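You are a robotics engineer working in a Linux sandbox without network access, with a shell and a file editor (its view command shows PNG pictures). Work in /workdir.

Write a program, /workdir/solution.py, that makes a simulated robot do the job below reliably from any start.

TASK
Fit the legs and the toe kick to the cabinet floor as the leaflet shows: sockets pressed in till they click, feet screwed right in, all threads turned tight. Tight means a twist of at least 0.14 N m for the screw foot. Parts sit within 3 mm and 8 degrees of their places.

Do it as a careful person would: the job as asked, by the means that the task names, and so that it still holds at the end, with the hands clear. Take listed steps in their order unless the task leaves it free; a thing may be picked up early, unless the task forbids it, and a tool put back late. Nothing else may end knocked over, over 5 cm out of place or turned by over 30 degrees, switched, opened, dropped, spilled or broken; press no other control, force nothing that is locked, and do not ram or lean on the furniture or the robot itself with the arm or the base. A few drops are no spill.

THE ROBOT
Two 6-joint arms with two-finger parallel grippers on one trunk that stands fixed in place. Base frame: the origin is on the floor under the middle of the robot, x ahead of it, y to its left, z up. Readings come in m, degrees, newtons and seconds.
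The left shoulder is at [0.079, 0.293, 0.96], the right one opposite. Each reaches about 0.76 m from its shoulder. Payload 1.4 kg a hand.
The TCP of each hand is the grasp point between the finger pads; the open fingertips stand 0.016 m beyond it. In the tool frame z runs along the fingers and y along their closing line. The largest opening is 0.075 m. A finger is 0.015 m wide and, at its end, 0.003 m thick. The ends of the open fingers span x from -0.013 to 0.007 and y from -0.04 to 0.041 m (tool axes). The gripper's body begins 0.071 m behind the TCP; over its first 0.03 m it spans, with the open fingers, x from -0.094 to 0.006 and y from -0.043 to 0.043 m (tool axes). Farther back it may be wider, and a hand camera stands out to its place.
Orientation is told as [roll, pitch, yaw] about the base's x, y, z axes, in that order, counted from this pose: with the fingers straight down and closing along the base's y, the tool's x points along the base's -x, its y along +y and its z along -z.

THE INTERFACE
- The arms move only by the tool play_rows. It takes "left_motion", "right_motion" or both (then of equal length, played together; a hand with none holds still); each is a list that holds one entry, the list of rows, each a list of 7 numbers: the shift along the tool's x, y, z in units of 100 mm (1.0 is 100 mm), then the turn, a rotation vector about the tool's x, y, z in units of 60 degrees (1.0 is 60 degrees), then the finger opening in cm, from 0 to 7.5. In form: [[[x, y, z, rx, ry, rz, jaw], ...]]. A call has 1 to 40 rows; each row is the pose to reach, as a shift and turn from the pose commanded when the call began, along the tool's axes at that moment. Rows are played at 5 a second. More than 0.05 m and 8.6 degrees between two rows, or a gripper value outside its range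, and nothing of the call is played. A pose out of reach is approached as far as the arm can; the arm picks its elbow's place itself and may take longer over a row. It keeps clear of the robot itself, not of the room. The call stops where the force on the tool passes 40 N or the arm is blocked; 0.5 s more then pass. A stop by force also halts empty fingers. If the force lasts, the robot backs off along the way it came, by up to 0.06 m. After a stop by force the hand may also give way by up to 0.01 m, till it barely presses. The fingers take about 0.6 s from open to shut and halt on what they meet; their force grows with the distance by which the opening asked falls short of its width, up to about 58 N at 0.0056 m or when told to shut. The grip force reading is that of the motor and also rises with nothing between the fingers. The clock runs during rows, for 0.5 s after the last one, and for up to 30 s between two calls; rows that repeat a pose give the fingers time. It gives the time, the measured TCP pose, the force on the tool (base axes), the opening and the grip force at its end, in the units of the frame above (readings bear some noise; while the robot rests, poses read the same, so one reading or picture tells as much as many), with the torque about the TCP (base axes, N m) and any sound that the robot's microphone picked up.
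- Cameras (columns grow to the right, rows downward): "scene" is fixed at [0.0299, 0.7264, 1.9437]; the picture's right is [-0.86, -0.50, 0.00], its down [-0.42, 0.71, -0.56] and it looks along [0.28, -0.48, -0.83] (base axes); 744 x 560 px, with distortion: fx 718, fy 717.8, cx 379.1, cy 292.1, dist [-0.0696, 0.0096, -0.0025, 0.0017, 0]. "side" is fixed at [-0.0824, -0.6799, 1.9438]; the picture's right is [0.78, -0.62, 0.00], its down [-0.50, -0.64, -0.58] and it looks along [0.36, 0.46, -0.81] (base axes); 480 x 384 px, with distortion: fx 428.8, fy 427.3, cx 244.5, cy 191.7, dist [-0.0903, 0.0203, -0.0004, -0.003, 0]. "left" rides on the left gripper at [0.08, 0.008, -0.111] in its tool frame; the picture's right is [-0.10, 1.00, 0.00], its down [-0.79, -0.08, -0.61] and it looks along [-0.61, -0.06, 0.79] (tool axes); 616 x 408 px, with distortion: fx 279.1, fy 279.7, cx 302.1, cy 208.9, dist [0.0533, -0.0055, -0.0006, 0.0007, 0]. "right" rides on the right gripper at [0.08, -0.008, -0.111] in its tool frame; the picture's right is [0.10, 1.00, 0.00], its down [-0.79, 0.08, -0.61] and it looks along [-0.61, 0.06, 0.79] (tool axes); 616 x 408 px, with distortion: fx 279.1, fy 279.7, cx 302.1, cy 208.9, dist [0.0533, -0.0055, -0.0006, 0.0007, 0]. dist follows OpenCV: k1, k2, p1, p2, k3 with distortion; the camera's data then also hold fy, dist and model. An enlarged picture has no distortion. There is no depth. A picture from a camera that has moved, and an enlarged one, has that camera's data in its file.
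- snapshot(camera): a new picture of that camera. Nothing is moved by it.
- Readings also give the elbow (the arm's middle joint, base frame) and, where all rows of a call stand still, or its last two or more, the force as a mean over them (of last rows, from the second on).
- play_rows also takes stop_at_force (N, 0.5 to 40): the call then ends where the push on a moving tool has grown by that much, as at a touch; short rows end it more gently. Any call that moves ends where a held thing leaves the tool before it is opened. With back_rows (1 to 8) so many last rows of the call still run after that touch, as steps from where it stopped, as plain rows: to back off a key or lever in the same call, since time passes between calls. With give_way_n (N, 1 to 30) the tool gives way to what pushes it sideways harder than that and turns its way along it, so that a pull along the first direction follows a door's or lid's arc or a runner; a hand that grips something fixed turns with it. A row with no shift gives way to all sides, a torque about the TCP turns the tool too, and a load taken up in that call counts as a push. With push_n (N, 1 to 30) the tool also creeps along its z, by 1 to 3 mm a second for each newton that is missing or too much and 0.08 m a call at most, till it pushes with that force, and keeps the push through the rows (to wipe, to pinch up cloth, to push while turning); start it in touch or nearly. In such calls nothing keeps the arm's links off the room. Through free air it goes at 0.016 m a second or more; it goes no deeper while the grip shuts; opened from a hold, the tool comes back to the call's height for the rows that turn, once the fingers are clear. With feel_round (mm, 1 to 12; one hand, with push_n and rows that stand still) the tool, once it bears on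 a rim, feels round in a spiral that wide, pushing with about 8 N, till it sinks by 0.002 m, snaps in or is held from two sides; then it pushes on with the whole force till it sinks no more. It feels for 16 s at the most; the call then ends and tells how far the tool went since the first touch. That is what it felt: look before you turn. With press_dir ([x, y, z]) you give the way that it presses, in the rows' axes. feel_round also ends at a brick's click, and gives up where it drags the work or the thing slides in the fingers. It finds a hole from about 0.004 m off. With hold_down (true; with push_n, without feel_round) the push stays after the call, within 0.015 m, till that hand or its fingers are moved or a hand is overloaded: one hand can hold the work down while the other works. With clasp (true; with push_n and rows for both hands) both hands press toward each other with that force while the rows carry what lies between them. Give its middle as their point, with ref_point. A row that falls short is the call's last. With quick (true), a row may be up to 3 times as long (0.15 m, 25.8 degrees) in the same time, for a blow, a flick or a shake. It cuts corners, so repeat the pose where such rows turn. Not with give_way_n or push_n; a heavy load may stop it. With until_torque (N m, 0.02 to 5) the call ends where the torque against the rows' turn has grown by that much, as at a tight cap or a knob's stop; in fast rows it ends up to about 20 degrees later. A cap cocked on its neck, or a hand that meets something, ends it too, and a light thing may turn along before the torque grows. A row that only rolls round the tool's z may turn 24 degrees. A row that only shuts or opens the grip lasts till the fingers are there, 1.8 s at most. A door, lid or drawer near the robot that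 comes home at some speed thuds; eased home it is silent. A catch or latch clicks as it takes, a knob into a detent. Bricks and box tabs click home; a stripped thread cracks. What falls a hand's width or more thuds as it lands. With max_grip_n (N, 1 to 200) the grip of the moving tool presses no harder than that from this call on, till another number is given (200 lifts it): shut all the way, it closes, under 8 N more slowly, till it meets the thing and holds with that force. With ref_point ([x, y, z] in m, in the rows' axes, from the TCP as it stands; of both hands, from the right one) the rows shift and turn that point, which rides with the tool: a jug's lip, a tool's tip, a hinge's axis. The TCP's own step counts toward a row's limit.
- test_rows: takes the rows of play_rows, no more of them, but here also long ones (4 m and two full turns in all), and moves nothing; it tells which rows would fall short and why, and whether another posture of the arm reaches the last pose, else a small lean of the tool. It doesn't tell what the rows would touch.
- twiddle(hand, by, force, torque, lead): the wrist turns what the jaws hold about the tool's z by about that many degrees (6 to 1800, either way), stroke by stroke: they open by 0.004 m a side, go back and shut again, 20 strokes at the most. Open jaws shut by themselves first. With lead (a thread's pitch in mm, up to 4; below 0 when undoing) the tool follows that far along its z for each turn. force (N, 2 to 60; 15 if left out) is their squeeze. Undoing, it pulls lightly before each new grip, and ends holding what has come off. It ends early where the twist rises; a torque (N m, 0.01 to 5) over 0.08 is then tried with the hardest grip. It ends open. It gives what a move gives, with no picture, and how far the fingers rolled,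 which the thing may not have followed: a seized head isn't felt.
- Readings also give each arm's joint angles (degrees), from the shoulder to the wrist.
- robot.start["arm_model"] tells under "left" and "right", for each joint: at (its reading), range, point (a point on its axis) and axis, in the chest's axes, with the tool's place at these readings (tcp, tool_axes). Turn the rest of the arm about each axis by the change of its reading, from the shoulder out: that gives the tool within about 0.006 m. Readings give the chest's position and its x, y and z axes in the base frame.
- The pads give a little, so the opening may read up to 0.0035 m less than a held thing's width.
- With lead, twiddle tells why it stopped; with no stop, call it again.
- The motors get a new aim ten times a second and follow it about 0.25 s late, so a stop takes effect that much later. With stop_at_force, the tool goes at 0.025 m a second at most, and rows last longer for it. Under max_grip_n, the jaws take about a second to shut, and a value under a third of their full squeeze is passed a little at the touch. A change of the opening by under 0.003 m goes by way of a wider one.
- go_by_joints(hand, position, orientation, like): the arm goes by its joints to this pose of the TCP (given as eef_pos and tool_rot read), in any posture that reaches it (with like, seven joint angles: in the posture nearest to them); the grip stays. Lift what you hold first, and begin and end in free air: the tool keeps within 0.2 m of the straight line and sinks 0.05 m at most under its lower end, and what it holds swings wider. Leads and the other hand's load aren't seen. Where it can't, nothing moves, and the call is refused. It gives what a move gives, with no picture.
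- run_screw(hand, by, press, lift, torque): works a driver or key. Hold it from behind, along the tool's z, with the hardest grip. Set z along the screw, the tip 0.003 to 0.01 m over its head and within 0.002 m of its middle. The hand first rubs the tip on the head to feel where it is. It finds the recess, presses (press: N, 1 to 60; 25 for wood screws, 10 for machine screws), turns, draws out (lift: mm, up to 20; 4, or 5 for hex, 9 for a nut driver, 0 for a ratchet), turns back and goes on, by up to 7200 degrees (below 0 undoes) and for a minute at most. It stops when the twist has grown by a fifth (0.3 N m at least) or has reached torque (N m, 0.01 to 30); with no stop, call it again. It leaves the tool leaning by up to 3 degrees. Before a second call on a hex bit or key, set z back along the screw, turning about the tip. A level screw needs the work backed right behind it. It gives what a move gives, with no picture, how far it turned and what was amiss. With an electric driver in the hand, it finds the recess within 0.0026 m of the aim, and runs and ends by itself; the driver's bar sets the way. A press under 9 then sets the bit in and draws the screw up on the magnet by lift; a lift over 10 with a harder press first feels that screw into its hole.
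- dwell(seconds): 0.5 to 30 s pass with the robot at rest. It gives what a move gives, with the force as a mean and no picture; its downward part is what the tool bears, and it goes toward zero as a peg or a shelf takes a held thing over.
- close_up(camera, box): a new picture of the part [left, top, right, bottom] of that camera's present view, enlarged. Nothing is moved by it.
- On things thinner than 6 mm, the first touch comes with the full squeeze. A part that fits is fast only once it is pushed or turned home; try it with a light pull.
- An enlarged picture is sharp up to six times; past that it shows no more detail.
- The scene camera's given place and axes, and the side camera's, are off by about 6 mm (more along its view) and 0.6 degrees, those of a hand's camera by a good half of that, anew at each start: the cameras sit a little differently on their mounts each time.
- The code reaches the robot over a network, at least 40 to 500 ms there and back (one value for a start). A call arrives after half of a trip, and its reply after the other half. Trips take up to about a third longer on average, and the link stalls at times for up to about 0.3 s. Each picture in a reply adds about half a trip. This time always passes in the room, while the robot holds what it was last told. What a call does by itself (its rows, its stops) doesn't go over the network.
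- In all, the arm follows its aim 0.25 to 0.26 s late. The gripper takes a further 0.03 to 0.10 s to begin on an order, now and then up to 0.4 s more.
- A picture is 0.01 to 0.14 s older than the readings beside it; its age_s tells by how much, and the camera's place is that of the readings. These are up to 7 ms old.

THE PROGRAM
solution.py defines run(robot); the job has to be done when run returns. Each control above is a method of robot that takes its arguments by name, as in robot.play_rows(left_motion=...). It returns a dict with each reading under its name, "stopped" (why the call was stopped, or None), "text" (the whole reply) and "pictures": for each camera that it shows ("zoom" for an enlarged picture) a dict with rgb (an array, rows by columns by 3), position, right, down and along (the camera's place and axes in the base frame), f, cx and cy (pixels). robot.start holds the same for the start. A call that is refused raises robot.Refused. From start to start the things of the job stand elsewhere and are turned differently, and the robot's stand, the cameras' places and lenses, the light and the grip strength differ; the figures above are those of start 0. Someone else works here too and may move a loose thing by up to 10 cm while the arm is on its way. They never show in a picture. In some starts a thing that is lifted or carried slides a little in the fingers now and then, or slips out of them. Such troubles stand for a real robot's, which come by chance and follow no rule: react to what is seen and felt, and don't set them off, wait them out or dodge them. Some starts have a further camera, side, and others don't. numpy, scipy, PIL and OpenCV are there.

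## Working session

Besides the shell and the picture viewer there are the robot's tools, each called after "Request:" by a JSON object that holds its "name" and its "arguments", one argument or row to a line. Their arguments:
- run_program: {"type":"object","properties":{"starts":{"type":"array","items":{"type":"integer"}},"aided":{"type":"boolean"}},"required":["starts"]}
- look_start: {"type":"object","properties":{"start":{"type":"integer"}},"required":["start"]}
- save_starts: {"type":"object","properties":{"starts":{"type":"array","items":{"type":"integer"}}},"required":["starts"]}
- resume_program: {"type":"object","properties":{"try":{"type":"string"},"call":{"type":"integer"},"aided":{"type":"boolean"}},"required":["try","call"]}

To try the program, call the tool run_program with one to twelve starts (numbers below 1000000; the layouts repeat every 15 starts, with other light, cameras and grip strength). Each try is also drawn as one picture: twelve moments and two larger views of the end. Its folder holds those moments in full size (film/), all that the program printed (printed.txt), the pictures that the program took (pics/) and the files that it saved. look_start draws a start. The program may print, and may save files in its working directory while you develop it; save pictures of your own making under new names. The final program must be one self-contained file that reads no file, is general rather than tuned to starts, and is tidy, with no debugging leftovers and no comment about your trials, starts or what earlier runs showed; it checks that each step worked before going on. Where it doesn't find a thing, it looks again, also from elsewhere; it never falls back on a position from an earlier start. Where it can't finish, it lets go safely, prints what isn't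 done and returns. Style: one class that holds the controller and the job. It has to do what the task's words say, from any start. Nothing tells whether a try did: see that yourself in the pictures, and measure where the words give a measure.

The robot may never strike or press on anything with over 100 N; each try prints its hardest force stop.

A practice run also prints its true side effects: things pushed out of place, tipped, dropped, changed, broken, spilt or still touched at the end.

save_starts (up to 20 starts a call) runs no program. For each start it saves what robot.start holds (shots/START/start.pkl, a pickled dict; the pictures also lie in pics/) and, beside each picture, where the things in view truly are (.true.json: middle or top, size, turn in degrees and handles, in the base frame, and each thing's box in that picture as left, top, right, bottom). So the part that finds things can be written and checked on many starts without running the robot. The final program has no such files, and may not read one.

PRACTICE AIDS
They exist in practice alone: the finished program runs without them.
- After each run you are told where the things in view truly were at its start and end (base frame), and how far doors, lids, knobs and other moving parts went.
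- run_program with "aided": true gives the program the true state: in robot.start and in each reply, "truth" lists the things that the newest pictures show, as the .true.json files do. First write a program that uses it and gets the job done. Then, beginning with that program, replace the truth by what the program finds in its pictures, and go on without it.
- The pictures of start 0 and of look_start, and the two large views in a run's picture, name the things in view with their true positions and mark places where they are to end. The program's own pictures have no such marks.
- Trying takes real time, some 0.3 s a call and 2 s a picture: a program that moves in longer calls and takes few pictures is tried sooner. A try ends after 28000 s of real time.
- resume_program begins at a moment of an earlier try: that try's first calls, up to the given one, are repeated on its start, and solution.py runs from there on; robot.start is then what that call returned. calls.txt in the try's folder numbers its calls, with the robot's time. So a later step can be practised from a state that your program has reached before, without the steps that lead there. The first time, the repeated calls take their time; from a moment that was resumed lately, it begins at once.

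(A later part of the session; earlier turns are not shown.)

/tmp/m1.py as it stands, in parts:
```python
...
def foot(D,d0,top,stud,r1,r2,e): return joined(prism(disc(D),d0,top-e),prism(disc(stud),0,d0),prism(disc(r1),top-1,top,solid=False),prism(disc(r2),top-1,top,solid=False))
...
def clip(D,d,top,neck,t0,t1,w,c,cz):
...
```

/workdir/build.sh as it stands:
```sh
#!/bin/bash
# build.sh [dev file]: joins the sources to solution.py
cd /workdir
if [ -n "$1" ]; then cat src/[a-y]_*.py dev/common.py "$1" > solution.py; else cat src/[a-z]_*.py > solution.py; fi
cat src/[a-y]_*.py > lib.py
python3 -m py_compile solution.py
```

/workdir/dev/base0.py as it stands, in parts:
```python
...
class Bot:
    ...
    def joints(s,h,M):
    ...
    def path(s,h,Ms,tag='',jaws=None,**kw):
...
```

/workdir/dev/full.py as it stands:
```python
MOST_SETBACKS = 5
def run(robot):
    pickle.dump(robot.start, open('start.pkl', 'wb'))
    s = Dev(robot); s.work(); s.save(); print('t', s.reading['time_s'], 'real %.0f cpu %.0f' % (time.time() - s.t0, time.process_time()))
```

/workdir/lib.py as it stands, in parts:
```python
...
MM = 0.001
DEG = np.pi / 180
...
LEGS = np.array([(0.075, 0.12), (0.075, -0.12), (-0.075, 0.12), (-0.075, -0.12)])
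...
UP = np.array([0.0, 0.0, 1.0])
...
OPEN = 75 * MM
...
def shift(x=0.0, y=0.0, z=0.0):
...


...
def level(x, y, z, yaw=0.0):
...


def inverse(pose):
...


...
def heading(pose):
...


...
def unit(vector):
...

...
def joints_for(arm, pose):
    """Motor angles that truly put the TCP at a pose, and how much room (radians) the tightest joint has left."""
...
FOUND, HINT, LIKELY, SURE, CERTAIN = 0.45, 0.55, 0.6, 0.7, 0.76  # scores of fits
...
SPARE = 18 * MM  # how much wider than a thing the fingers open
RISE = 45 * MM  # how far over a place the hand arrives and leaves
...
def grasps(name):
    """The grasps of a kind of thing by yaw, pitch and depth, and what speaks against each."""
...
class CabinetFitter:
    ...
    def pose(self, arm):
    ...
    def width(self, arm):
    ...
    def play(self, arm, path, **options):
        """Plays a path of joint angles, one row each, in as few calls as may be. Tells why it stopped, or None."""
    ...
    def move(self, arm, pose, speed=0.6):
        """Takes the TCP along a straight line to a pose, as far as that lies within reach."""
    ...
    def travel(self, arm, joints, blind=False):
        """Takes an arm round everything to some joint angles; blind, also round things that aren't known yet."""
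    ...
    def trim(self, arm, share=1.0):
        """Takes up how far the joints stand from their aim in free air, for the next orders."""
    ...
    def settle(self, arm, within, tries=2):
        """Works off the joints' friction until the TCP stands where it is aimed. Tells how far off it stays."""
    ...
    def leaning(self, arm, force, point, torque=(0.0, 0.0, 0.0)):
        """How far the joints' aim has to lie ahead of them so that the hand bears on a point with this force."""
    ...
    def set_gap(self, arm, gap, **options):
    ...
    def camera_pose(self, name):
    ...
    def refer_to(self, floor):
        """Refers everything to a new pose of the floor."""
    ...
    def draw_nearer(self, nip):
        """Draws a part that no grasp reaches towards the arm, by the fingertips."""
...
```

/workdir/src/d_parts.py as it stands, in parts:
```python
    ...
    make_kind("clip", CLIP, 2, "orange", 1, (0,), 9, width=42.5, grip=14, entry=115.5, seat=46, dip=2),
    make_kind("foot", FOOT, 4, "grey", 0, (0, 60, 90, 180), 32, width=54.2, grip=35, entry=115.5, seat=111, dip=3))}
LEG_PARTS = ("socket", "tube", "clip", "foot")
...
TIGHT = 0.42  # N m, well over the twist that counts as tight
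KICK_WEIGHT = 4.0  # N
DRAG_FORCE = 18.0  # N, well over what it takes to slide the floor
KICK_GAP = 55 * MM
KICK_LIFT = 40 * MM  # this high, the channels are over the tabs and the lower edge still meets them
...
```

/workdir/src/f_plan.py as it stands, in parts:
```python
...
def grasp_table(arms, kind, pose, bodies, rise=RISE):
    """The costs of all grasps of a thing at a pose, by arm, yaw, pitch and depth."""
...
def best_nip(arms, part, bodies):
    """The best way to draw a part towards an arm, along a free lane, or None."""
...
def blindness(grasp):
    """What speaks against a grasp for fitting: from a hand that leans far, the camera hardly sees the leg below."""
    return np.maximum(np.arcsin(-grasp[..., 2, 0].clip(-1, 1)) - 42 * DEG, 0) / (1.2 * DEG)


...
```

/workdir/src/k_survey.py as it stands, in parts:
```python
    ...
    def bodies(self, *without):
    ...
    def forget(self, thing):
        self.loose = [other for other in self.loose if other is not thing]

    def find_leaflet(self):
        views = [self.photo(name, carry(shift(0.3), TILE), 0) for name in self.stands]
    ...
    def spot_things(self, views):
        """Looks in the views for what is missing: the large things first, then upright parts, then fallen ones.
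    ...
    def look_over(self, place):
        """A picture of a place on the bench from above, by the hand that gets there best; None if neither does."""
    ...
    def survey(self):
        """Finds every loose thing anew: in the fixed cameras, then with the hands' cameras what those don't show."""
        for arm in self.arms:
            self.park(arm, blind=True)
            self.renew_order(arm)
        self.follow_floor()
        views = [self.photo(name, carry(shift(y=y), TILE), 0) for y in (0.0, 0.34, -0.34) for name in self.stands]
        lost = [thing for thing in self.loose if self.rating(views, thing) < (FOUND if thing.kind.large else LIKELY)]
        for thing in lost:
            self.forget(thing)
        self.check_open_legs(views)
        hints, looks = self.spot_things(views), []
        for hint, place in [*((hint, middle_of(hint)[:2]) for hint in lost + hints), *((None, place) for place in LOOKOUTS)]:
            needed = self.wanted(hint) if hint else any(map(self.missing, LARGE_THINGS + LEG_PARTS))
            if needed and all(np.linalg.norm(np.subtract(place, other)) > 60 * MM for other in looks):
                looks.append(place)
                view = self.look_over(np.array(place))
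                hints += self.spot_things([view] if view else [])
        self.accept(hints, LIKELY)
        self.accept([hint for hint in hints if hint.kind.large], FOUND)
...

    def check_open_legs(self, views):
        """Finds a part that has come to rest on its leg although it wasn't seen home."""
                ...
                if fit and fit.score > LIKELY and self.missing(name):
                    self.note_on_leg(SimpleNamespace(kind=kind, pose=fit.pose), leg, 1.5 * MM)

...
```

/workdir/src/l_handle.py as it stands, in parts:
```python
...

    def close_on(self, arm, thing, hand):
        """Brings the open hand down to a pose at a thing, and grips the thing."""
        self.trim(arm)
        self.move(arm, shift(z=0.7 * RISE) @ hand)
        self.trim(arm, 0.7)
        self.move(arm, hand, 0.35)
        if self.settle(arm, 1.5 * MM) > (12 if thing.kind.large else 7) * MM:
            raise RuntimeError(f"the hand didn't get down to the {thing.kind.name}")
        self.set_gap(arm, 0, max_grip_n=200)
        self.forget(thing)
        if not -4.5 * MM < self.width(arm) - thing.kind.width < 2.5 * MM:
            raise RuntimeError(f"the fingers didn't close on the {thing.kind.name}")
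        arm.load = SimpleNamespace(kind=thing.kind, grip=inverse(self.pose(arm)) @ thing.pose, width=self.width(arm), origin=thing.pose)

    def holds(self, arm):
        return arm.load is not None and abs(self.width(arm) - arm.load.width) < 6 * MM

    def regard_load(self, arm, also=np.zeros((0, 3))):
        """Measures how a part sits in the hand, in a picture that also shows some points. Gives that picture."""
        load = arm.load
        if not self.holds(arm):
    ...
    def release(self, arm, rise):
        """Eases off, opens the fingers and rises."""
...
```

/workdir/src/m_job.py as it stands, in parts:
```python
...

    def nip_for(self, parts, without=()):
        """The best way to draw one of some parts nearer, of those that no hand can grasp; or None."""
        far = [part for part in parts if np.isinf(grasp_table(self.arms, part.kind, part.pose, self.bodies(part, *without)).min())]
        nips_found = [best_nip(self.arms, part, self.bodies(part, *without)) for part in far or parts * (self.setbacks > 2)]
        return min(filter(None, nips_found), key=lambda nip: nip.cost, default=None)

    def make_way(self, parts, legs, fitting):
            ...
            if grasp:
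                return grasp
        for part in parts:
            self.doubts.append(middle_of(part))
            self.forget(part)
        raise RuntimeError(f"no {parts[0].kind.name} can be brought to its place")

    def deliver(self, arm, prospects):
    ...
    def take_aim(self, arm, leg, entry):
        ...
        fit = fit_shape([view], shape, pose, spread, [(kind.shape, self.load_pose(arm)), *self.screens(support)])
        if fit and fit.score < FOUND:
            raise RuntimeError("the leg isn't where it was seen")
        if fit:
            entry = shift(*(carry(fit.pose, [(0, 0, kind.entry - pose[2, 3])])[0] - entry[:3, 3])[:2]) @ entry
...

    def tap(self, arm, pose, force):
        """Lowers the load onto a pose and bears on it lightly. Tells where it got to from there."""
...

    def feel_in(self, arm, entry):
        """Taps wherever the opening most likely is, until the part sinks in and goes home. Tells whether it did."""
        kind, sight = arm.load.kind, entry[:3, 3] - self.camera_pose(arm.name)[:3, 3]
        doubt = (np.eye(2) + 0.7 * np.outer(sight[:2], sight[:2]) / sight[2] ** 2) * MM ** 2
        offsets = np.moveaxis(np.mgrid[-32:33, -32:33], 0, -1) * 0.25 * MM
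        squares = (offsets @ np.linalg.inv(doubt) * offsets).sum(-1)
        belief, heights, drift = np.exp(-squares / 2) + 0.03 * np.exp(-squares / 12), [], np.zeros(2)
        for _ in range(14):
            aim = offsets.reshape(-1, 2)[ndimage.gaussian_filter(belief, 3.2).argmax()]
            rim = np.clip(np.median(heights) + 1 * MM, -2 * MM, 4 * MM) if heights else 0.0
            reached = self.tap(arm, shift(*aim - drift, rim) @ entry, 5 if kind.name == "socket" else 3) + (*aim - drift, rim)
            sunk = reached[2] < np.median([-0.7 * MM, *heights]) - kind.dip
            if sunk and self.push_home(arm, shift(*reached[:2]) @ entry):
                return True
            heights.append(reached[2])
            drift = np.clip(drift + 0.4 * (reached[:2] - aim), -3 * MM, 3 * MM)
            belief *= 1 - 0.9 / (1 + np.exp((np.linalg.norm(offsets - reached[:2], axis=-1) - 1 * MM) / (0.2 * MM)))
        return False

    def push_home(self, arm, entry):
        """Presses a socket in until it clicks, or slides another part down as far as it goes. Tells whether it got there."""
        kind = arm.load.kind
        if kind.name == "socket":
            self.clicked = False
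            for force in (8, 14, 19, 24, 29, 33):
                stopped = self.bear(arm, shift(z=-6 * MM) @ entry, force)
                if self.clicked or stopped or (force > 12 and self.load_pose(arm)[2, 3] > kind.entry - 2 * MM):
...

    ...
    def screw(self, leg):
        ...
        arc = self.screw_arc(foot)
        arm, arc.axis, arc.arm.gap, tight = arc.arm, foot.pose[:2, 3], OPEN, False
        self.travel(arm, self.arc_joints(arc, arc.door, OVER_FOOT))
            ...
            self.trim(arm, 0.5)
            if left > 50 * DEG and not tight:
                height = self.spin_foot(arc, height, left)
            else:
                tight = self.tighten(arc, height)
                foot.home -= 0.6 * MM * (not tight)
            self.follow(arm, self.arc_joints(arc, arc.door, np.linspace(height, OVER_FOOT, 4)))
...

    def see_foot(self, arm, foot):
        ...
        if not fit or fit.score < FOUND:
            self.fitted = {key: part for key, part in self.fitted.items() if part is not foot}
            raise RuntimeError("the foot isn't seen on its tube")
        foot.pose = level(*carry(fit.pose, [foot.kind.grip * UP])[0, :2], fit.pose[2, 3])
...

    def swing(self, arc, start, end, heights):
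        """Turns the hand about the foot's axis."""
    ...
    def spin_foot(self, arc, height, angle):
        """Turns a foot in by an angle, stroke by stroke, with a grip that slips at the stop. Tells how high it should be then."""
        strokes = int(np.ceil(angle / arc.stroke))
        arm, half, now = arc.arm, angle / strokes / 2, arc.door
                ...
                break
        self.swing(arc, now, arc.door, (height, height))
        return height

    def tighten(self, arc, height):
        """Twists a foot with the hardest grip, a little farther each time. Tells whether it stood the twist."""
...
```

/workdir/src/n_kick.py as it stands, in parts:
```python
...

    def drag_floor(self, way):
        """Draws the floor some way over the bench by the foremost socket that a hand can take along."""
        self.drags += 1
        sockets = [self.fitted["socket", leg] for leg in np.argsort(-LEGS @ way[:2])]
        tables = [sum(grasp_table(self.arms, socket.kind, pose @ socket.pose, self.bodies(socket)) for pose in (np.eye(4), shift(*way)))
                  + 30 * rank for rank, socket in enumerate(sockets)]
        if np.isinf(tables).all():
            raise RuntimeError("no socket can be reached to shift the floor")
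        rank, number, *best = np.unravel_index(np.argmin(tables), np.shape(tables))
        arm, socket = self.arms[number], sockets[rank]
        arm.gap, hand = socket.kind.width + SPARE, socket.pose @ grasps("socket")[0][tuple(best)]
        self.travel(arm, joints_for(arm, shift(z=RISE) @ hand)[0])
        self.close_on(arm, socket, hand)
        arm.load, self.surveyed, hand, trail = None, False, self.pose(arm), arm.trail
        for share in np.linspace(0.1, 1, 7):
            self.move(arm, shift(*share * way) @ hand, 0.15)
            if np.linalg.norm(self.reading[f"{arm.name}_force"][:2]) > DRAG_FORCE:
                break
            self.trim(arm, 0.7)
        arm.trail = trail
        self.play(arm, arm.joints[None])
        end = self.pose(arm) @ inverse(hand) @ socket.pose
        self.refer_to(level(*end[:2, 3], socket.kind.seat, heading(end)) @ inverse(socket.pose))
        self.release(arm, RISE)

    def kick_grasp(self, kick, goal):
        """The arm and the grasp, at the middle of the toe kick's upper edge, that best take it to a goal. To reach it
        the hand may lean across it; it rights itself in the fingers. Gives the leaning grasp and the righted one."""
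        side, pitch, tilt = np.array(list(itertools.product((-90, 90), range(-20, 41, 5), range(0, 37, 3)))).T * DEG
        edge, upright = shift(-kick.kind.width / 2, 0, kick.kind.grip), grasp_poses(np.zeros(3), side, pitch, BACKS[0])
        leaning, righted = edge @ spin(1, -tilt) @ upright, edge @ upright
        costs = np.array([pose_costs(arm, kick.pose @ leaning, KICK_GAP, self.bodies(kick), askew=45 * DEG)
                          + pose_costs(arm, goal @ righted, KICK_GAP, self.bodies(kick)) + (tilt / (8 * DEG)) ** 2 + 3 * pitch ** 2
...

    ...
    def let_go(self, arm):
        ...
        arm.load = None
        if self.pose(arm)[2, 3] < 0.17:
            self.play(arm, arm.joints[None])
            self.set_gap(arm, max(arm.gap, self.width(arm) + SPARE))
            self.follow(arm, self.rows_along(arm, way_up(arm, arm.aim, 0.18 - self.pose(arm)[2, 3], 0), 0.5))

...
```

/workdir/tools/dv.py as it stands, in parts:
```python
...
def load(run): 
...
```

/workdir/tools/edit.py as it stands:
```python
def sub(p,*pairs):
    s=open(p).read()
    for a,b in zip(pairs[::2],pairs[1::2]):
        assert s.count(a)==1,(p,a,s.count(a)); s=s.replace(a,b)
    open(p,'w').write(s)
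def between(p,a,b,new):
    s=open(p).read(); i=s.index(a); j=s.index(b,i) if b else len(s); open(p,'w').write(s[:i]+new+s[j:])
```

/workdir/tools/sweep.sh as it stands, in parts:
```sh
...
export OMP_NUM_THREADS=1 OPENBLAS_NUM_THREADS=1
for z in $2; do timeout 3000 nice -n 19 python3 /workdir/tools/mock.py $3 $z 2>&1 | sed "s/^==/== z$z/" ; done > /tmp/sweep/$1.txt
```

```bash
cd /workdir && cat > /tmp/ed.py <<'E'
import sys; sys.path.insert(0,'/workdir/tools')
from edit import *
between('src/m_job.py','    def feel_in(self','    def push_home(','''    def feel_in(self, arm, entry):
        """Taps wherever the opening most likely is, until the part sinks in and goes home. Tells whether it did.

        A foot sinks in so little that the height of the rim is felt first, by a tap well beside the opening.
        """
        kind, sight = arm.load.kind, entry[:3, 3] - self.camera_pose(arm.name)[:3, 3]
        doubt = (np.eye(2) + 0.7 * np.outer(sight[:2], sight[:2]) / sight[2] ** 2) * MM ** 2
        offsets = np.moveaxis(np.mgrid[-32:33, -32:33], 0, -1) * 0.25 * MM
        squares = (offsets @ np.linalg.inv(doubt) * offsets).sum(-1)
        belief, heights, drift = np.exp(-squares / 2) + 0.03 * np.exp(-squares / 12), [], np.zeros(2)
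        for number in range(15):
            aim = offsets.reshape(-1, 2)[ndimage.gaussian_filter(belief, 3.2).argmax()]
            rim = np.clip(np.median(heights) + 1 * MM, -2 * MM, 4 * MM) if heights else 0.0
            known = np.median([-0.7 * MM, *heights])
            if kind.name == "foot":
                aim = aim if number else 5.5 * MM * unit(self.pose(arm)[:2, 1])
                known = np.median(heights) if number else -2.5 * MM
            reached = self.tap(arm, shift(*aim - drift, rim) @ entry, 5 if kind.name == "socket" else 3) + (*aim - drift, rim)
            if reached[2] < known - kind.dip and (kind.name == "foot" or self.push_home(arm, shift(*reached[:2]) @ entry)):
                return True
            heights.append(reached[2])
            drift = np.clip(drift + 0.4 * (reached[:2] - aim), -3 * MM, 3 * MM)
            belief *= 1 - 0.9 / (1 + np.exp((np.linalg.norm(offsets - reached[:2], axis=-1) - 1 * MM) / (0.2 * MM)))
        return False

''')
sub('src/d_parts.py','seat=111, dip=3)','seat=111, dip=2.3)')
sub('src/f_plan.py','- 42 * DEG, 0) / (1.2 * DEG)','- 42 * DEG, 0) / (0.6 * DEG)')
sub('src/m_job.py',
'''arm, arc.axis, arc.arm.gap, tight = arc.arm, foot.pose[:2, 3], OPEN, False''','''arm, arc.axis, arc.arm.gap, tight, stalled = arc.arm, foot.pose[:2, 3], OPEN, False, False''',
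'''            if left > 50 * DEG and not tight:
                height = self.spin_foot(arc, height, left)
            else:
                tight = self.tighten(arc, height)
''','''            if left > 50 * DEG and not tight and not stalled:
                height, stalled = self.spin_foot(arc, height, left)
            else:
                tight, stalled = self.tighten(arc, height), False
''',
'''with a grip that slips at the stop. Tells how high it should be then."""''','''with a grip that slips at the stop. Tells how high it
        should be then, and whether it has met the stop."""''',
'''        self.swing(arc, now, arc.door, (height, height))
        return height
''','''        self.swing(arc, now, arc.door, (height, height))
        return height, stalled
''',
'''            self.fitted = {key: part for key, part in self.fitted.items() if part is not foot}
''','''            self.forget(foot)
''',
'''        if fit and fit.score < FOUND:
            raise RuntimeError("the leg isn't where it was seen")''','''        if fit and fit.score < FOUND:
            self.forget(support)
            raise RuntimeError("the leg isn't where it was seen")''',
'''    def nip_for(self, parts, without=()):
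        """The best way to draw one of some parts nearer, of those that no hand can grasp; or None."""
        far = [part for part in parts if np.isinf(grasp_table(self.arms, part.kind, part.pose, self.bodies(part, *without)).min())]
        nips_found = [best_nip(self.arms, part, self.bodies(part, *without)) for part in far or parts * (self.setbacks > 2)]
        return min(filter(None, nips_found), key=lambda nip: nip.cost, default=None)
''','''    def nip_for(self, parts, without=(), only_far=True):
        """The best way to draw one of some parts nearer, or None; as a rule only of those that no hand can grasp."""
        if only_far:
            parts = [part for part in parts if np.isinf(grasp_table(self.arms, part.kind, part.pose, self.bodies(part, *without)).min())]
        nips_found = [best_nip(self.arms, part, self.bodies(part, *without)) for part in parts]
        return min(filter(None, nips_found), key=lambda nip: nip.cost, default=None)
''',
'''                return grasp
        for part in parts:
''','''                return grasp
        nip = self.nip_for(parts, only_far=False)
        if nip:
            return self.draw_nearer(nip)
        for part in parts:
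''')
sub('src/k_survey.py','''        self.loose = [other for other in self.loose if other is not thing]
''','''        self.loose = [other for other in self.loose if other is not thing]
        self.fitted = {key: other for key, other in self.fitted.items() if other is not thing}
''',
'''                view = self.look_over(np.array(place))
                hints += self.spot_things([view] if view else [])
''','''                close = list(filter(None, [self.look_over(np.array(place))]))
                self.check_open_legs(close)
                hints += self.spot_things(close)
''',
'''SimpleNamespace(kind=kind, pose=fit.pose), leg, 1.5 * MM)''','''SimpleNamespace(kind=kind, pose=fit.pose), leg, 2.5 * MM)''')
E
grep -n "forget" src/*.py
```

```text
src/k_survey.py:25:    def forget(self, thing):
src/k_survey.py:135:            self.forget(thing)
src/l_handle.py:70:            self.forget(thing)
src/l_handle.py:108:        self.forget(part)
src/l_handle.py:129:        self.forget(thing)
src/m_job.py:48:            self.forget(part)
```

```bash
cd /workdir && cat >> /tmp/ed.py <<'E'
between('src/l_handle.py','    def close_on(self','    def holds(','''    def close_on(self, arm, thing, hand):
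        """Brings the open hand down to a pose at a thing, and grips the thing; a little higher if the first grip is amiss."""
        gap = arm.gap
        self.trim(arm)
        self.move(arm, shift(z=0.7 * RISE) @ hand)
        self.trim(arm, 0.7)
        for higher in (0, 3 * MM):
            self.move(arm, shift(z=higher) @ hand, 0.35)
            if self.settle(arm, 1.5 * MM) > (12 if thing.kind.large else 7) * MM:
                raise RuntimeError(f"the hand didn't get down to the {thing.kind.name}")
            self.set_gap(arm, 0, max_grip_n=200)
            self.forget(thing)
            if -4.5 * MM < self.width(arm) - thing.kind.width < 2.5 * MM:
                grip = inverse(self.pose(arm)) @ thing.pose
                arm.load = SimpleNamespace(kind=thing.kind, grip=grip, width=self.width(arm), origin=thing.pose)
                return
            self.set_gap(arm, gap)
        raise RuntimeError(f"the fingers didn't close on the {thing.kind.name}")

''')
between('src/n_kick.py','    def drag_floor(self','    def kick_grasp(','''    def drag_floor(self, way):
        """Draws the floor some way over the bench by the foremost socket that a hand can take along, best with a pad
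        behind it, and presses that socket down again."""
        self.drags += 1
        legs, poses = np.argsort(-LEGS @ way[:2]), grasps("socket")[0]
        tables = []
        for rank, socket in enumerate(self.fitted["socket", leg] for leg in legs):
            table = sum(grasp_table(self.arms, socket.kind, pose @ socket.pose, self.bodies(socket)) for pose in (np.eye(4), shift(*way)))
            tables.append(table + 30 * rank - 20 * np.abs((socket.pose @ poses)[..., :3, 1] @ unit(way)))
        if np.isinf(tables).all():
            raise RuntimeError("no socket can be reached to shift the floor")
        rank, number, *best = np.unravel_index(np.argmin(tables), np.shape(tables))
        arm, socket = self.arms[number], self.fitted["socket", legs[rank]]
        arm.gap, hand = socket.kind.width + SPARE, socket.pose @ poses[tuple(best)]
        self.travel(arm, joints_for(arm, shift(z=RISE) @ hand)[0])
        self.close_on(arm, socket, hand)
        self.fitted["socket", legs[rank]], arm.load = socket, None
        self.surveyed, hand, trail = False, self.pose(arm), arm.trail
        for share in np.minimum(np.linspace(0.1, 1.6, 11), 1):
            self.move(arm, shift(*share * way) @ hand, 0.15)
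            left = np.linalg.norm(way) - (self.pose(arm) - hand)[:3, 3] @ unit(way)
            if left < 2 * MM or np.linalg.norm(self.reading[f"{arm.name}_force"][:2]) > DRAG_FORCE:
                break
            self.trim(arm, 0.7)
        arm.trail = trail
        self.play(arm, arm.joints[None])
        end = self.pose(arm) @ inverse(hand) @ socket.pose
        self.refer_to(level(*end[:2, 3], socket.kind.seat, heading(end)) @ inverse(socket.pose))
        self.play(arm, arm.joints + np.outer((0.3, 0.6, 1, 1), self.leaning(arm, -UP * CLICK_FORCE, socket.pose[:3, 3])))
        self.release(arm, RISE)

''')
sub('src/d_parts.py','KICK_WEIGHT = 4.0  # N\n','KICK_WEIGHT = 4.0  # N\nCLICK_FORCE = 20.0  # N\n')
sub('src/n_kick.py','''            self.set_gap(arm, max(arm.gap, self.width(arm) + SPARE))
''','''            self.set_gap(arm, arm.gap or self.width(arm) + SPARE)
''')
E
python3 /tmp/ed.py && ./build.sh dev/full.py && echo ok
```

```text
ok
```

```bash
cd /workdir && export OMP_NUM_THREADS=1 OPENBLAS_NUM_THREADS=1; python3 - <<'E'
import sys; sys.path.insert(0,'/workdir/tools')
from edit import *
sub('src/n_kick.py','''        if self.pose(arm)[2, 3] < 0.17:
            self.play(arm, arm.joints[None])
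''','''        if self.pose(arm)[2, 3] < 0.17:
            arm.trail = np.zeros(6)
            self.play(arm, arm.joints[None])
''')
E
./build.sh dev/full.py; cat tools/mock.py; (timeout 400 python3 tools/mock.py 7 | tail -30 | cut -c1-170) 
```

```text
"""Runs the planner through a layout with perfect sight and touch.  mock.py N [J4 zero deg] [leaflet x]"""
import sys,time,os,traceback; sys.path.insert(0,'/workdir/tools')
from world import *
import lib
class Refused(Exception): pass
def perfect(views,shape,guess,spread,screens=(),starts=4): return SimpleNamespace(pose=guess.copy(),score=0.9,count=999,merit=0.9)
lib.fit_shape=perfect
class Mock(CabinetFitter):
    def __init__(s,n,dx=None,leaf=0.29,verbose=False):
        start=pickle.load(open(f'/workdir/shots/{n}/start.pkl','rb')); super().__init__(SimpleNamespace(start=start,Refused=Refused))
        s.reading=dict(start); s.reading['stopped']=None; s.cmd={h:s.read_pose(h) for h in HANDS}; s.n=n; s.leaf=leaf; s.dx=dx; s.next_width=0; s.verbose=verbose
        s.calls=s.pics=0; s.trace=[]; s.turned=0; s.worst=(1,None); s.truth=None; s.where=''
    def call(s,control,**a):
        s.calls+=1; s.reading['time_s']+=0.8
        for arm in s.arms:
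            h=arm.name
            if control=='go_by_joints' and a['hand']==h:
                s.cmd[h]=rigid(Rotation.from_euler('xyz',a['orientation'],degrees=True).as_matrix()@FINGERS_DOWN,a['position'])
            elif f'{h}_motion' in a:
                rows=np.array(a[f'{h}_motion'][0]); s.reading['time_s']+=0.2*len(rows)
                P=s.cmd[h]@from_twist(np.c_[rows[:,:3]/10,rows[:,3:6]*60*DEG]); st=to_twist(inverse(np.vstack([[s.cmd[h]],P[:-1]]))@P); k=3 if a.get('quick') else 1
                assert np.linalg.norm(st[:,:3],axis=1).max()<0.05*k and np.linalg.norm(st[:,3:],axis=1).max()<8.6*DEG*k and 0<=rows[:,6].min() and rows[:,6].max()<=7.5,(st,rows)
                s.cmd[h]=P[-1]; s.reading[f'{h}_finger_gap']=max(rows[-1,6]/100,s.next_width*(rows[-1,6]==0))
                q,stretch=backward(arm.links,P); room=min((q-arm.links.limits[:,0]).min(),(arm.links.limits[:,1]-q).min())
                if room<-1*DEG or stretch.min()<-0.001: s.note('LIMIT %s %.0f %.0f'%(s.where,room/DEG,stretch.min()*1000))
                own=own_clearance(arm,q,hand_balls(arm,s.width(arm))).min()
                if own<0: s.note('SELF %s %.0f'%(s.where,own*1000))
                if arm.load: 
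                    own=own_clearance(arm,q,load_balls(arm.load)).min()
                    if own<0: s.note('LOADSELF %s %.0f'%(s.where,own*1000))
                if s.truth:
                    c=clearance(arm,q,hand_balls(arm,max(s.width(arm),0)),s.bodies(*s.ignore)).min()
                    if c<-0.001 and s.where not in('bear',): s.note('HIT %s %.0f'%(s.where,c*1000))
            s.reading[f'{h}_eef_pos']=s.cmd[h][:3,3]; s.reading[f'{h}_tool_rot']=Rotation.from_matrix(s.cmd[h][:3,:3]@FINGERS_DOWN).as_euler('xyz',degrees=True)
            s.note_joints(arm,backward(arm.links,s.read_pose(h))[0])
    ignore=()
    def note(s,t):
        if not s.trace or s.trace[-1].split()[:2]!=t.split()[:2]:
            s.trace.append(t)
            if s.verbose: print('  %.0f cpu %.0f'%(s.reading['time_s'],time.process_time()),t,flush=True)
    def leaning(s,*a,**k): return np.zeros(6)
    def photo(s,name,points=None,margin=0.15):
        s.pics+=1; s.reading['time_s']+=0.4; return SimpleNamespace(pose=s.camera_pose(name),name=name)
    def find_floor(s):
        fn=f'/workdir/tools/found{s.n}.pkl'
        if os.path.exists(fn):
            F=pickle.load(open(fn,'rb')); s.things0=[SimpleNamespace(kind=KINDS[k],pose=P) for k,P in F['things']]
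            for arm,old in zip(s.arms,F['arms']):
                arm.stand=old.stand
        else:
            f,s.things0=world(s.n)
            for arm,old in zip(s.arms,f.arms): arm.stand=old.stand
        if os.environ.get('SH'):
            B=inverse(level(*np.array(eval(os.environ['SH']))*(MM,MM,0,DEG)))
            for arm in s.arms: arm.stand=B@arm.stand
            for t in s.things0: t.pose=B@t.pose
            s.B=B
        if s.dx is not None:
            for arm in s.arms: arm.errors[3]=s.dx*DEG
        s.stands={k:s.arms[0].stand@shift(z=BENCH_HEIGHT)@v for k,v in s.stands.items()}; s.framed=True
    def find_leaflet(s): s.fixtures['leaflet']=(LEAFLET_ROOM,getattr(s,'B',np.eye(4))@shift(s.leaf))
    def sight_holes(s,arm): s.photo(arm.name); arm.sightings.append(0)
    def follow_floor(s): pass
    def check_open_legs(s,views): pass
    def spot_things(s,views):
        if not s.truth: s.truth=True; s.loose=s.things0
        return []
    def draw_nearer(s,nip):
        s.next_width=0.014*(nip.part.kind.name=='foot'); s.ignore=(nip.part,); s.where='nip'
        s.note('NIP%s%s(%.0f,%.0f)p%.0f way(%.0f,%.0f) c%.0f'%(nip.arm.name[0].upper(),nip.part.kind.name,*(middle_of(nip.part)[:2]*1000),180-lean(nip.hand)/DEG,*nip.way[:2]*1000,nip.cost))
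        super().draw_nearer(nip); nip.part.pose=rigid(place=nip.way)@nip.part.pose; s.loose.append(nip.part); s.ignore=(); s.where=''
    def drag_floor(s,way):
        s.note('DRAG %s'%(way*1000).round()); s.reading['left_force']=s.reading['right_force']=[0,0,0]; super().drag_floor(way)
    def close_on(s,arm,thing,hand):
        s.next_width=thing.kind.width; s.ignore=(thing,); s.where='close'
        z=-hand[:3,2]; s.note('%s%s(%.0f,%.0f)p%.0f'%(arm.name[0].upper(),thing.kind.name,*(middle_of(thing)[:2]*1000),np.arccos(z[2])/DEG))
        super().close_on(arm,thing,hand); s.ignore=(); s.where=''
    def set_down(s,arm,prospects):
        super().set_down(arm,prospects); s.note('down(%.0f,%.0f)t%.0f'%(*(middle_of(s.loose[-1])[:2]*1000),lean(s.loose[-1].pose)/DEG))
    def release(s,arm,rise):
        s.ignore=tuple(s.loose[-1:]); s.where='release'; super().release(arm,rise); s.ignore=(); s.where=''
    def bear(s,*a): s.where='bear'; super().bear(*a); s.where=''
    def feel_in(s,arm,entry):
        s.reading['time_s']+=14; s.move(arm,shift(z=arm.load.kind.seat-arm.load.kind.entry)@entry@inverse(arm.load.grip))
        s.note('leg%d p%.0f'%(np.linalg.norm(LEGS-entry[:2,3],axis=1).argmin(),np.arccos(-s.pose(arm)[2,2])/DEG)); return True
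    def screw(s,leg):
        foot=s.fitted['foot',leg]; arc=s.screw_arc(foot); s.ignore=(foot,); s.where='screw'
        s.note('screw%s %.0f p%.0f'%(arc.arm.name[0].upper(),arc.stroke/DEG,180-lean(arc.grasp)/DEG)); super().screw(leg); s.ignore=(); s.where=''
    def see_foot(s,arm,foot): s.photo(arm.name); return foot.pose[2,3]
    def grip_foot(s,arm,force): s.next_width=0.054; super().grip_foot(arm,force); s.reading[arm.name+'_torque']=[0,0,0.5*(force>99)]
    def spin_foot(s,arc,h,a): s.ignore[0].pose[2,3]=super().spin_foot(arc,h,a); return s.ignore[0].pose[2,3]
if __name__=='__main__':
    dx=None if len(sys.argv)<3 or sys.argv[2]=='own' else float(sys.argv[2]); leaf=float(sys.argv[3]) if len(sys.argv)>3 else 0.29
    lib.MOST_SETBACKS=3
    for n in map(int,sys.argv[1].split(',')):
        t=time.process_time(); m=Mock(n,dx,leaf,verbose=',' not in sys.argv[1])
        try: m.work()
        except Exception: traceback.print_exc()
        print('==',n,'sim %.0f cpu %.0f calls %d pics %d'%(m.reading['time_s'],time.process_time()-t,m.calls,m.pics),' '.join(m.trace) if not m.verbose else '',flush=True)
  187 cpu 3 LOADSELF  -0
  209 cpu 4 leg3 p25
  213 cpu 5 DRAG [20. 80.  0.]
  217 cpu 5 Rsocket(75,120)p10
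  223 cpu 5 HIT  -8
  225 cpu 5 HIT  -10
  228 cpu 5 HIT  -8
  257 cpu 6 Rtube(250,-115)p20
  283 cpu 6 leg1 p20
  292 cpu 7 Rtube(138,234)p35
  317 cpu 7 leg0 p35
  326 cpu 8 Rtube(17,374)p45
  351 cpu 8 leg2 p45
  361 cpu 9 Rtube(199,350)p70
  381 cpu 10 down(-0,240)t0
  387 cpu 11 Rtube(-0,240)p20
  413 cpu 11 leg3 p20
  422 cpu 12 Rclip(231,-504)p20
  451 cpu 12 leg2 p20
  466 cpu 12 Rclip(333,-354)p30
  501 cpu 13 leg3 p30
  514 cpu 16 Rfoot(134,-316)p0
  540 cpu 16 leg1 p0
  544 cpu 16 screwR 180 p0
Setback: setting an array element with a sequence..
Setback: setting an array element with a sequence..
Setback: setting an array element with a sequence..
Setback: setting an array element with a sequence..
Not done: 3 x foot, 4 x screwing a foot tight, the toe kick.
== 7 sim 860 cpu 17 calls 338 pics 108 
```

```bash
cd /workdir && export OMP_NUM_THREADS=1 OPENBLAS_NUM_THREADS=1; python3 - <<'E'
import sys; sys.path.insert(0,'/workdir/tools')
from edit import *
sub('tools/mock.py',"s.ignore[0].pose[2,3]=super().spin_foot(arc,h,a); return s.ignore[0].pose[2,3]","s.ignore[0].pose[2,3]=super().spin_foot(arc,h,a)[0]; return s.ignore[0].pose[2,3],False")
E
(timeout 500 python3 tools/mock.py 7,4,8 | tail -30 | cut -c1-1500 > /tmp/m1.txt &  timeout 500 python3 tools/mock.py 12,9,6 | tail -30 | cut -c1-1500 > /tmp/m2.txt; wait); cat /tmp/m1.txt /tmp/m2.txt; cat tools/sweep.sh
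```

```text
The legs and the toe kick are fitted.
== 7 sim 1055 cpu 27 calls 415 pics 130 Rsocket(-123,236)p0 leg0 p0 Rsocket(-125,347)p10 leg1 p10 Rsocket(-110,-378)p0 leg2 p0 Rsocket(-115,-276)p25 LOADSELF  -0 leg3 p25 DRAG [20. 80.  0.] Rsocket(75,120)p10 HIT  -8 HIT  -10 HIT  -8 Rtube(250,-115)p20 leg1 p20 Rtube(138,234)p35 leg0 p35 Rtube(17,374)p45 leg2 p45 Rtube(199,350)p70 down(-0,240)t0 Rtube(-0,240)p20 leg3 p20 Rclip(231,-504)p20 leg2 p20 Rclip(333,-354)p30 leg3 p30 Rfoot(134,-316)p0 leg1 p0 screwR 180 p0 Rfoot(228,-254)p10 leg0 p10 screwR 180 p10 Rfoot(-37,-342)p1 leg3 p0 screwR 180 p0 Rfoot(127,-397)p16 leg2 p45 screwR 180 p0 Rtoe kick(166,-62)p0 Rtoe kick(-134,0)p0
The legs and the toe kick are fitted.
== 4 sim 1130 cpu 26 calls 442 pics 131 Rsocket(-136,-246)p15 leg1 p15 Lsocket(-140,238)p20 leg0 p20 Lsocket(-142,337)p0 leg2 p0 Rsocket(-93,-445)p0 leg3 p0 Ltube(31,211)p25 leg0 p25 Ltube(-50,488)p20 leg2 p20 Ltube(-57,430)p35 leg3 p35 Ltube(219,232)p45 down(-0,-0)t0 Rtube(-0,-0)p20 leg1 p20 Rclip(23,-446)p0 leg3 p0 NIPRclip(257,-222)p50 way(-70,-2) c11 Rclip(187,-224)p40 leg2 p40 Rfoot(-145,-333)p20 leg1 p20 screwR 140 p30 Rfoot(189,-308)p40 leg0 p40 screwL 120 p40 Rfoot(126,-458)p30 leg2 p30 screwL 180 p0 Rfoot(-94,-323)p51 leg3 p10 screwR 180 p0 Rtoe kick(188,-4)p45 Ltoe kick(-134,-0)p5
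The legs and the toe kick are fitted.
== 8 sim 1194 cpu 37 calls 462 pics 144 Lsocket(-136,347)p5 leg0 p5 Rsocket(-134,-271)p15 leg1 p15 Rsocket(-134,-378)p0 leg3 p0 Lsocket(-128,252)p0 leg2 p0 Ltube(-27,453)p20 leg0 p20 Ltube(37,437)p30 leg1 p30 Ltube(-144,432)p20 leg2 p20 Ltube(218,261)p35 leg3 p35 NIPRclip(254,-288)p40 way(-42,-56) c13 Rclip(213,-344)p40 leg3 p40 Ltoe kick(190,-6)p31 NIPRclip(261,-103)p45 way(-42,-56) c17 Rclip(219,-159)p45 down(-0,-0)t0 Lclip(-0,-0)p0 leg2 p0 Rfoot(125,-433)p25 leg1 p25 screwR 130 p35 Rfoot(-13,-437)p0 leg3 p0 screwR 180 p0 Rfoot(-13,-331)p35 leg2 p35 screwL 180 p0 Rfoot(151,-310)p18 down(15,-285)t60 Lfoot(15,-285)p50 leg0 p10 screwL 180 p10 Rtoe kick(-134,0)p5
The legs and the toe kick are fitted.
== 12 sim 1105 cpu 21 calls 445 pics 126 Rsocket(-113,-229)p10 leg1 p10 Rsocket(-106,287)p35 leg0 p35 Rsocket(-135,-341)p0 leg3 p0 Lsocket(-116,378)p0 leg2 p0 Ltube(79,455)p35 leg0 p35 Ltube(-105,469)p20 leg2 p20 Ltube(187,249)p45 leg3 p45 Ltube(239,330)p55 down(-90,240)t0 Rtube(-90,240)p20 leg1 p20 Rclip(146,-423)p35 leg3 p35 Rclip(156,-323)p45 leg2 p45 Rfoot(-80,-437)p20 leg1 p20 screwR 140 p30 Rfoot(-26,-240)p35 leg0 p35 screwL 100 p45 Rfoot(65,-235)p10 leg3 p10 screwR 180 p0 Rfoot(245,-393)p60 down(-75,-0)t0 Rfoot(-75,-0)p10 leg2 p10 screwL 180 p5 Rtoe kick(204,-71)p39 Rtoe kick(-134,-0)p0
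The legs and the toe kick are fitted.
== 9 sim 1126 cpu 26 calls 428 pics 131 Rsocket(-163,-223)p0 leg1 p0 Lsocket(-102,241)p15 leg0 p15 Lsocket(-38,461)p0 leg2 p0 Rsocket(-133,-350)p0 leg3 p0 Ltube(-3,262)p20 leg0 p20 Rtube(-123,335)p40 leg1 p40 Ltube(120,428)p20 leg2 p20 Ltube(-171,399)p30 leg3 p30 Rclip(-59,-435)p5 leg3 p5 Rtoe kick(205,-36)p36 NIPRclip(276,-173)p45 way(-66,-24) c7 Rclip(210,-197)p40 leg2 p40 Rfoot(-79,-246)p10 leg1 p10 screwR 180 p5 Rfoot(44,-445)p35 leg0 p35 screwL 140 p30 Rfoot(185,-305)p25 leg2 p25 screwL 180 p0 Rfoot(318,-416)p60 down(30,-285)t0 Rfoot(30,-285)p0 leg3 p0 screwR 180 p0 Ltoe kick(-134,-0)p0
The legs and the toe kick are fitted.
== 6 sim 1117 cpu 33 calls 414 pics 126 Rsocket(-134,-349)p0 leg1 p0 Lsocket(-130,252)p0 leg0 p0 Lsocket(-130,402)p5 leg2 p5 Rsocket(-138,-434)p0 leg3 p0 Ltube(-58,497)p20 leg0 p20 Ltube(70,253)p30 leg1 p30 Ltube(266,194)p35 leg3 p35 Ltube(152,459)p30 down(-0,-0)t90 Rtube(-0,-0)p50 leg2 p40 Rclip(153,-231)p5 leg3 p5 Rclip(279,-382)p35 down(-75,-0)t0 Lclip(-75,-0)p0 leg2 p0 Rfoot(88,-455)p10 leg1 p10 screwR 180 p5 Rfoot(176,-335)p40 leg0 p40 screwL 180 p0 Rfoot(261,-220)p35 leg2 p35 screwL 180 p0 Ltoe kick(188,-4)p29 Lfoot(260,-22)p45 leg3 p45 screwR 180 p0 Rtoe kick(-134,0)p0
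#!/bin/bash
# sweep.sh tag "zeros" "layouts": mock runs, one line each
export OMP_NUM_THREADS=1 OPENBLAS_NUM_THREADS=1
for z in $2; do timeout 3000 nice -n 19 python3 /workdir/tools/mock.py $3 $z 2>&1 | sed "s/^==/== z$z/" ; done > /tmp/sweep/$1.txt
```

```bash
cd /workdir && mkdir -p /tmp/sweep; head -c 0 /dev/null; python3 -c "import ast;ast.parse(open('solution.py').read())"; grep -c Dev solution.py
```

```text
5
```

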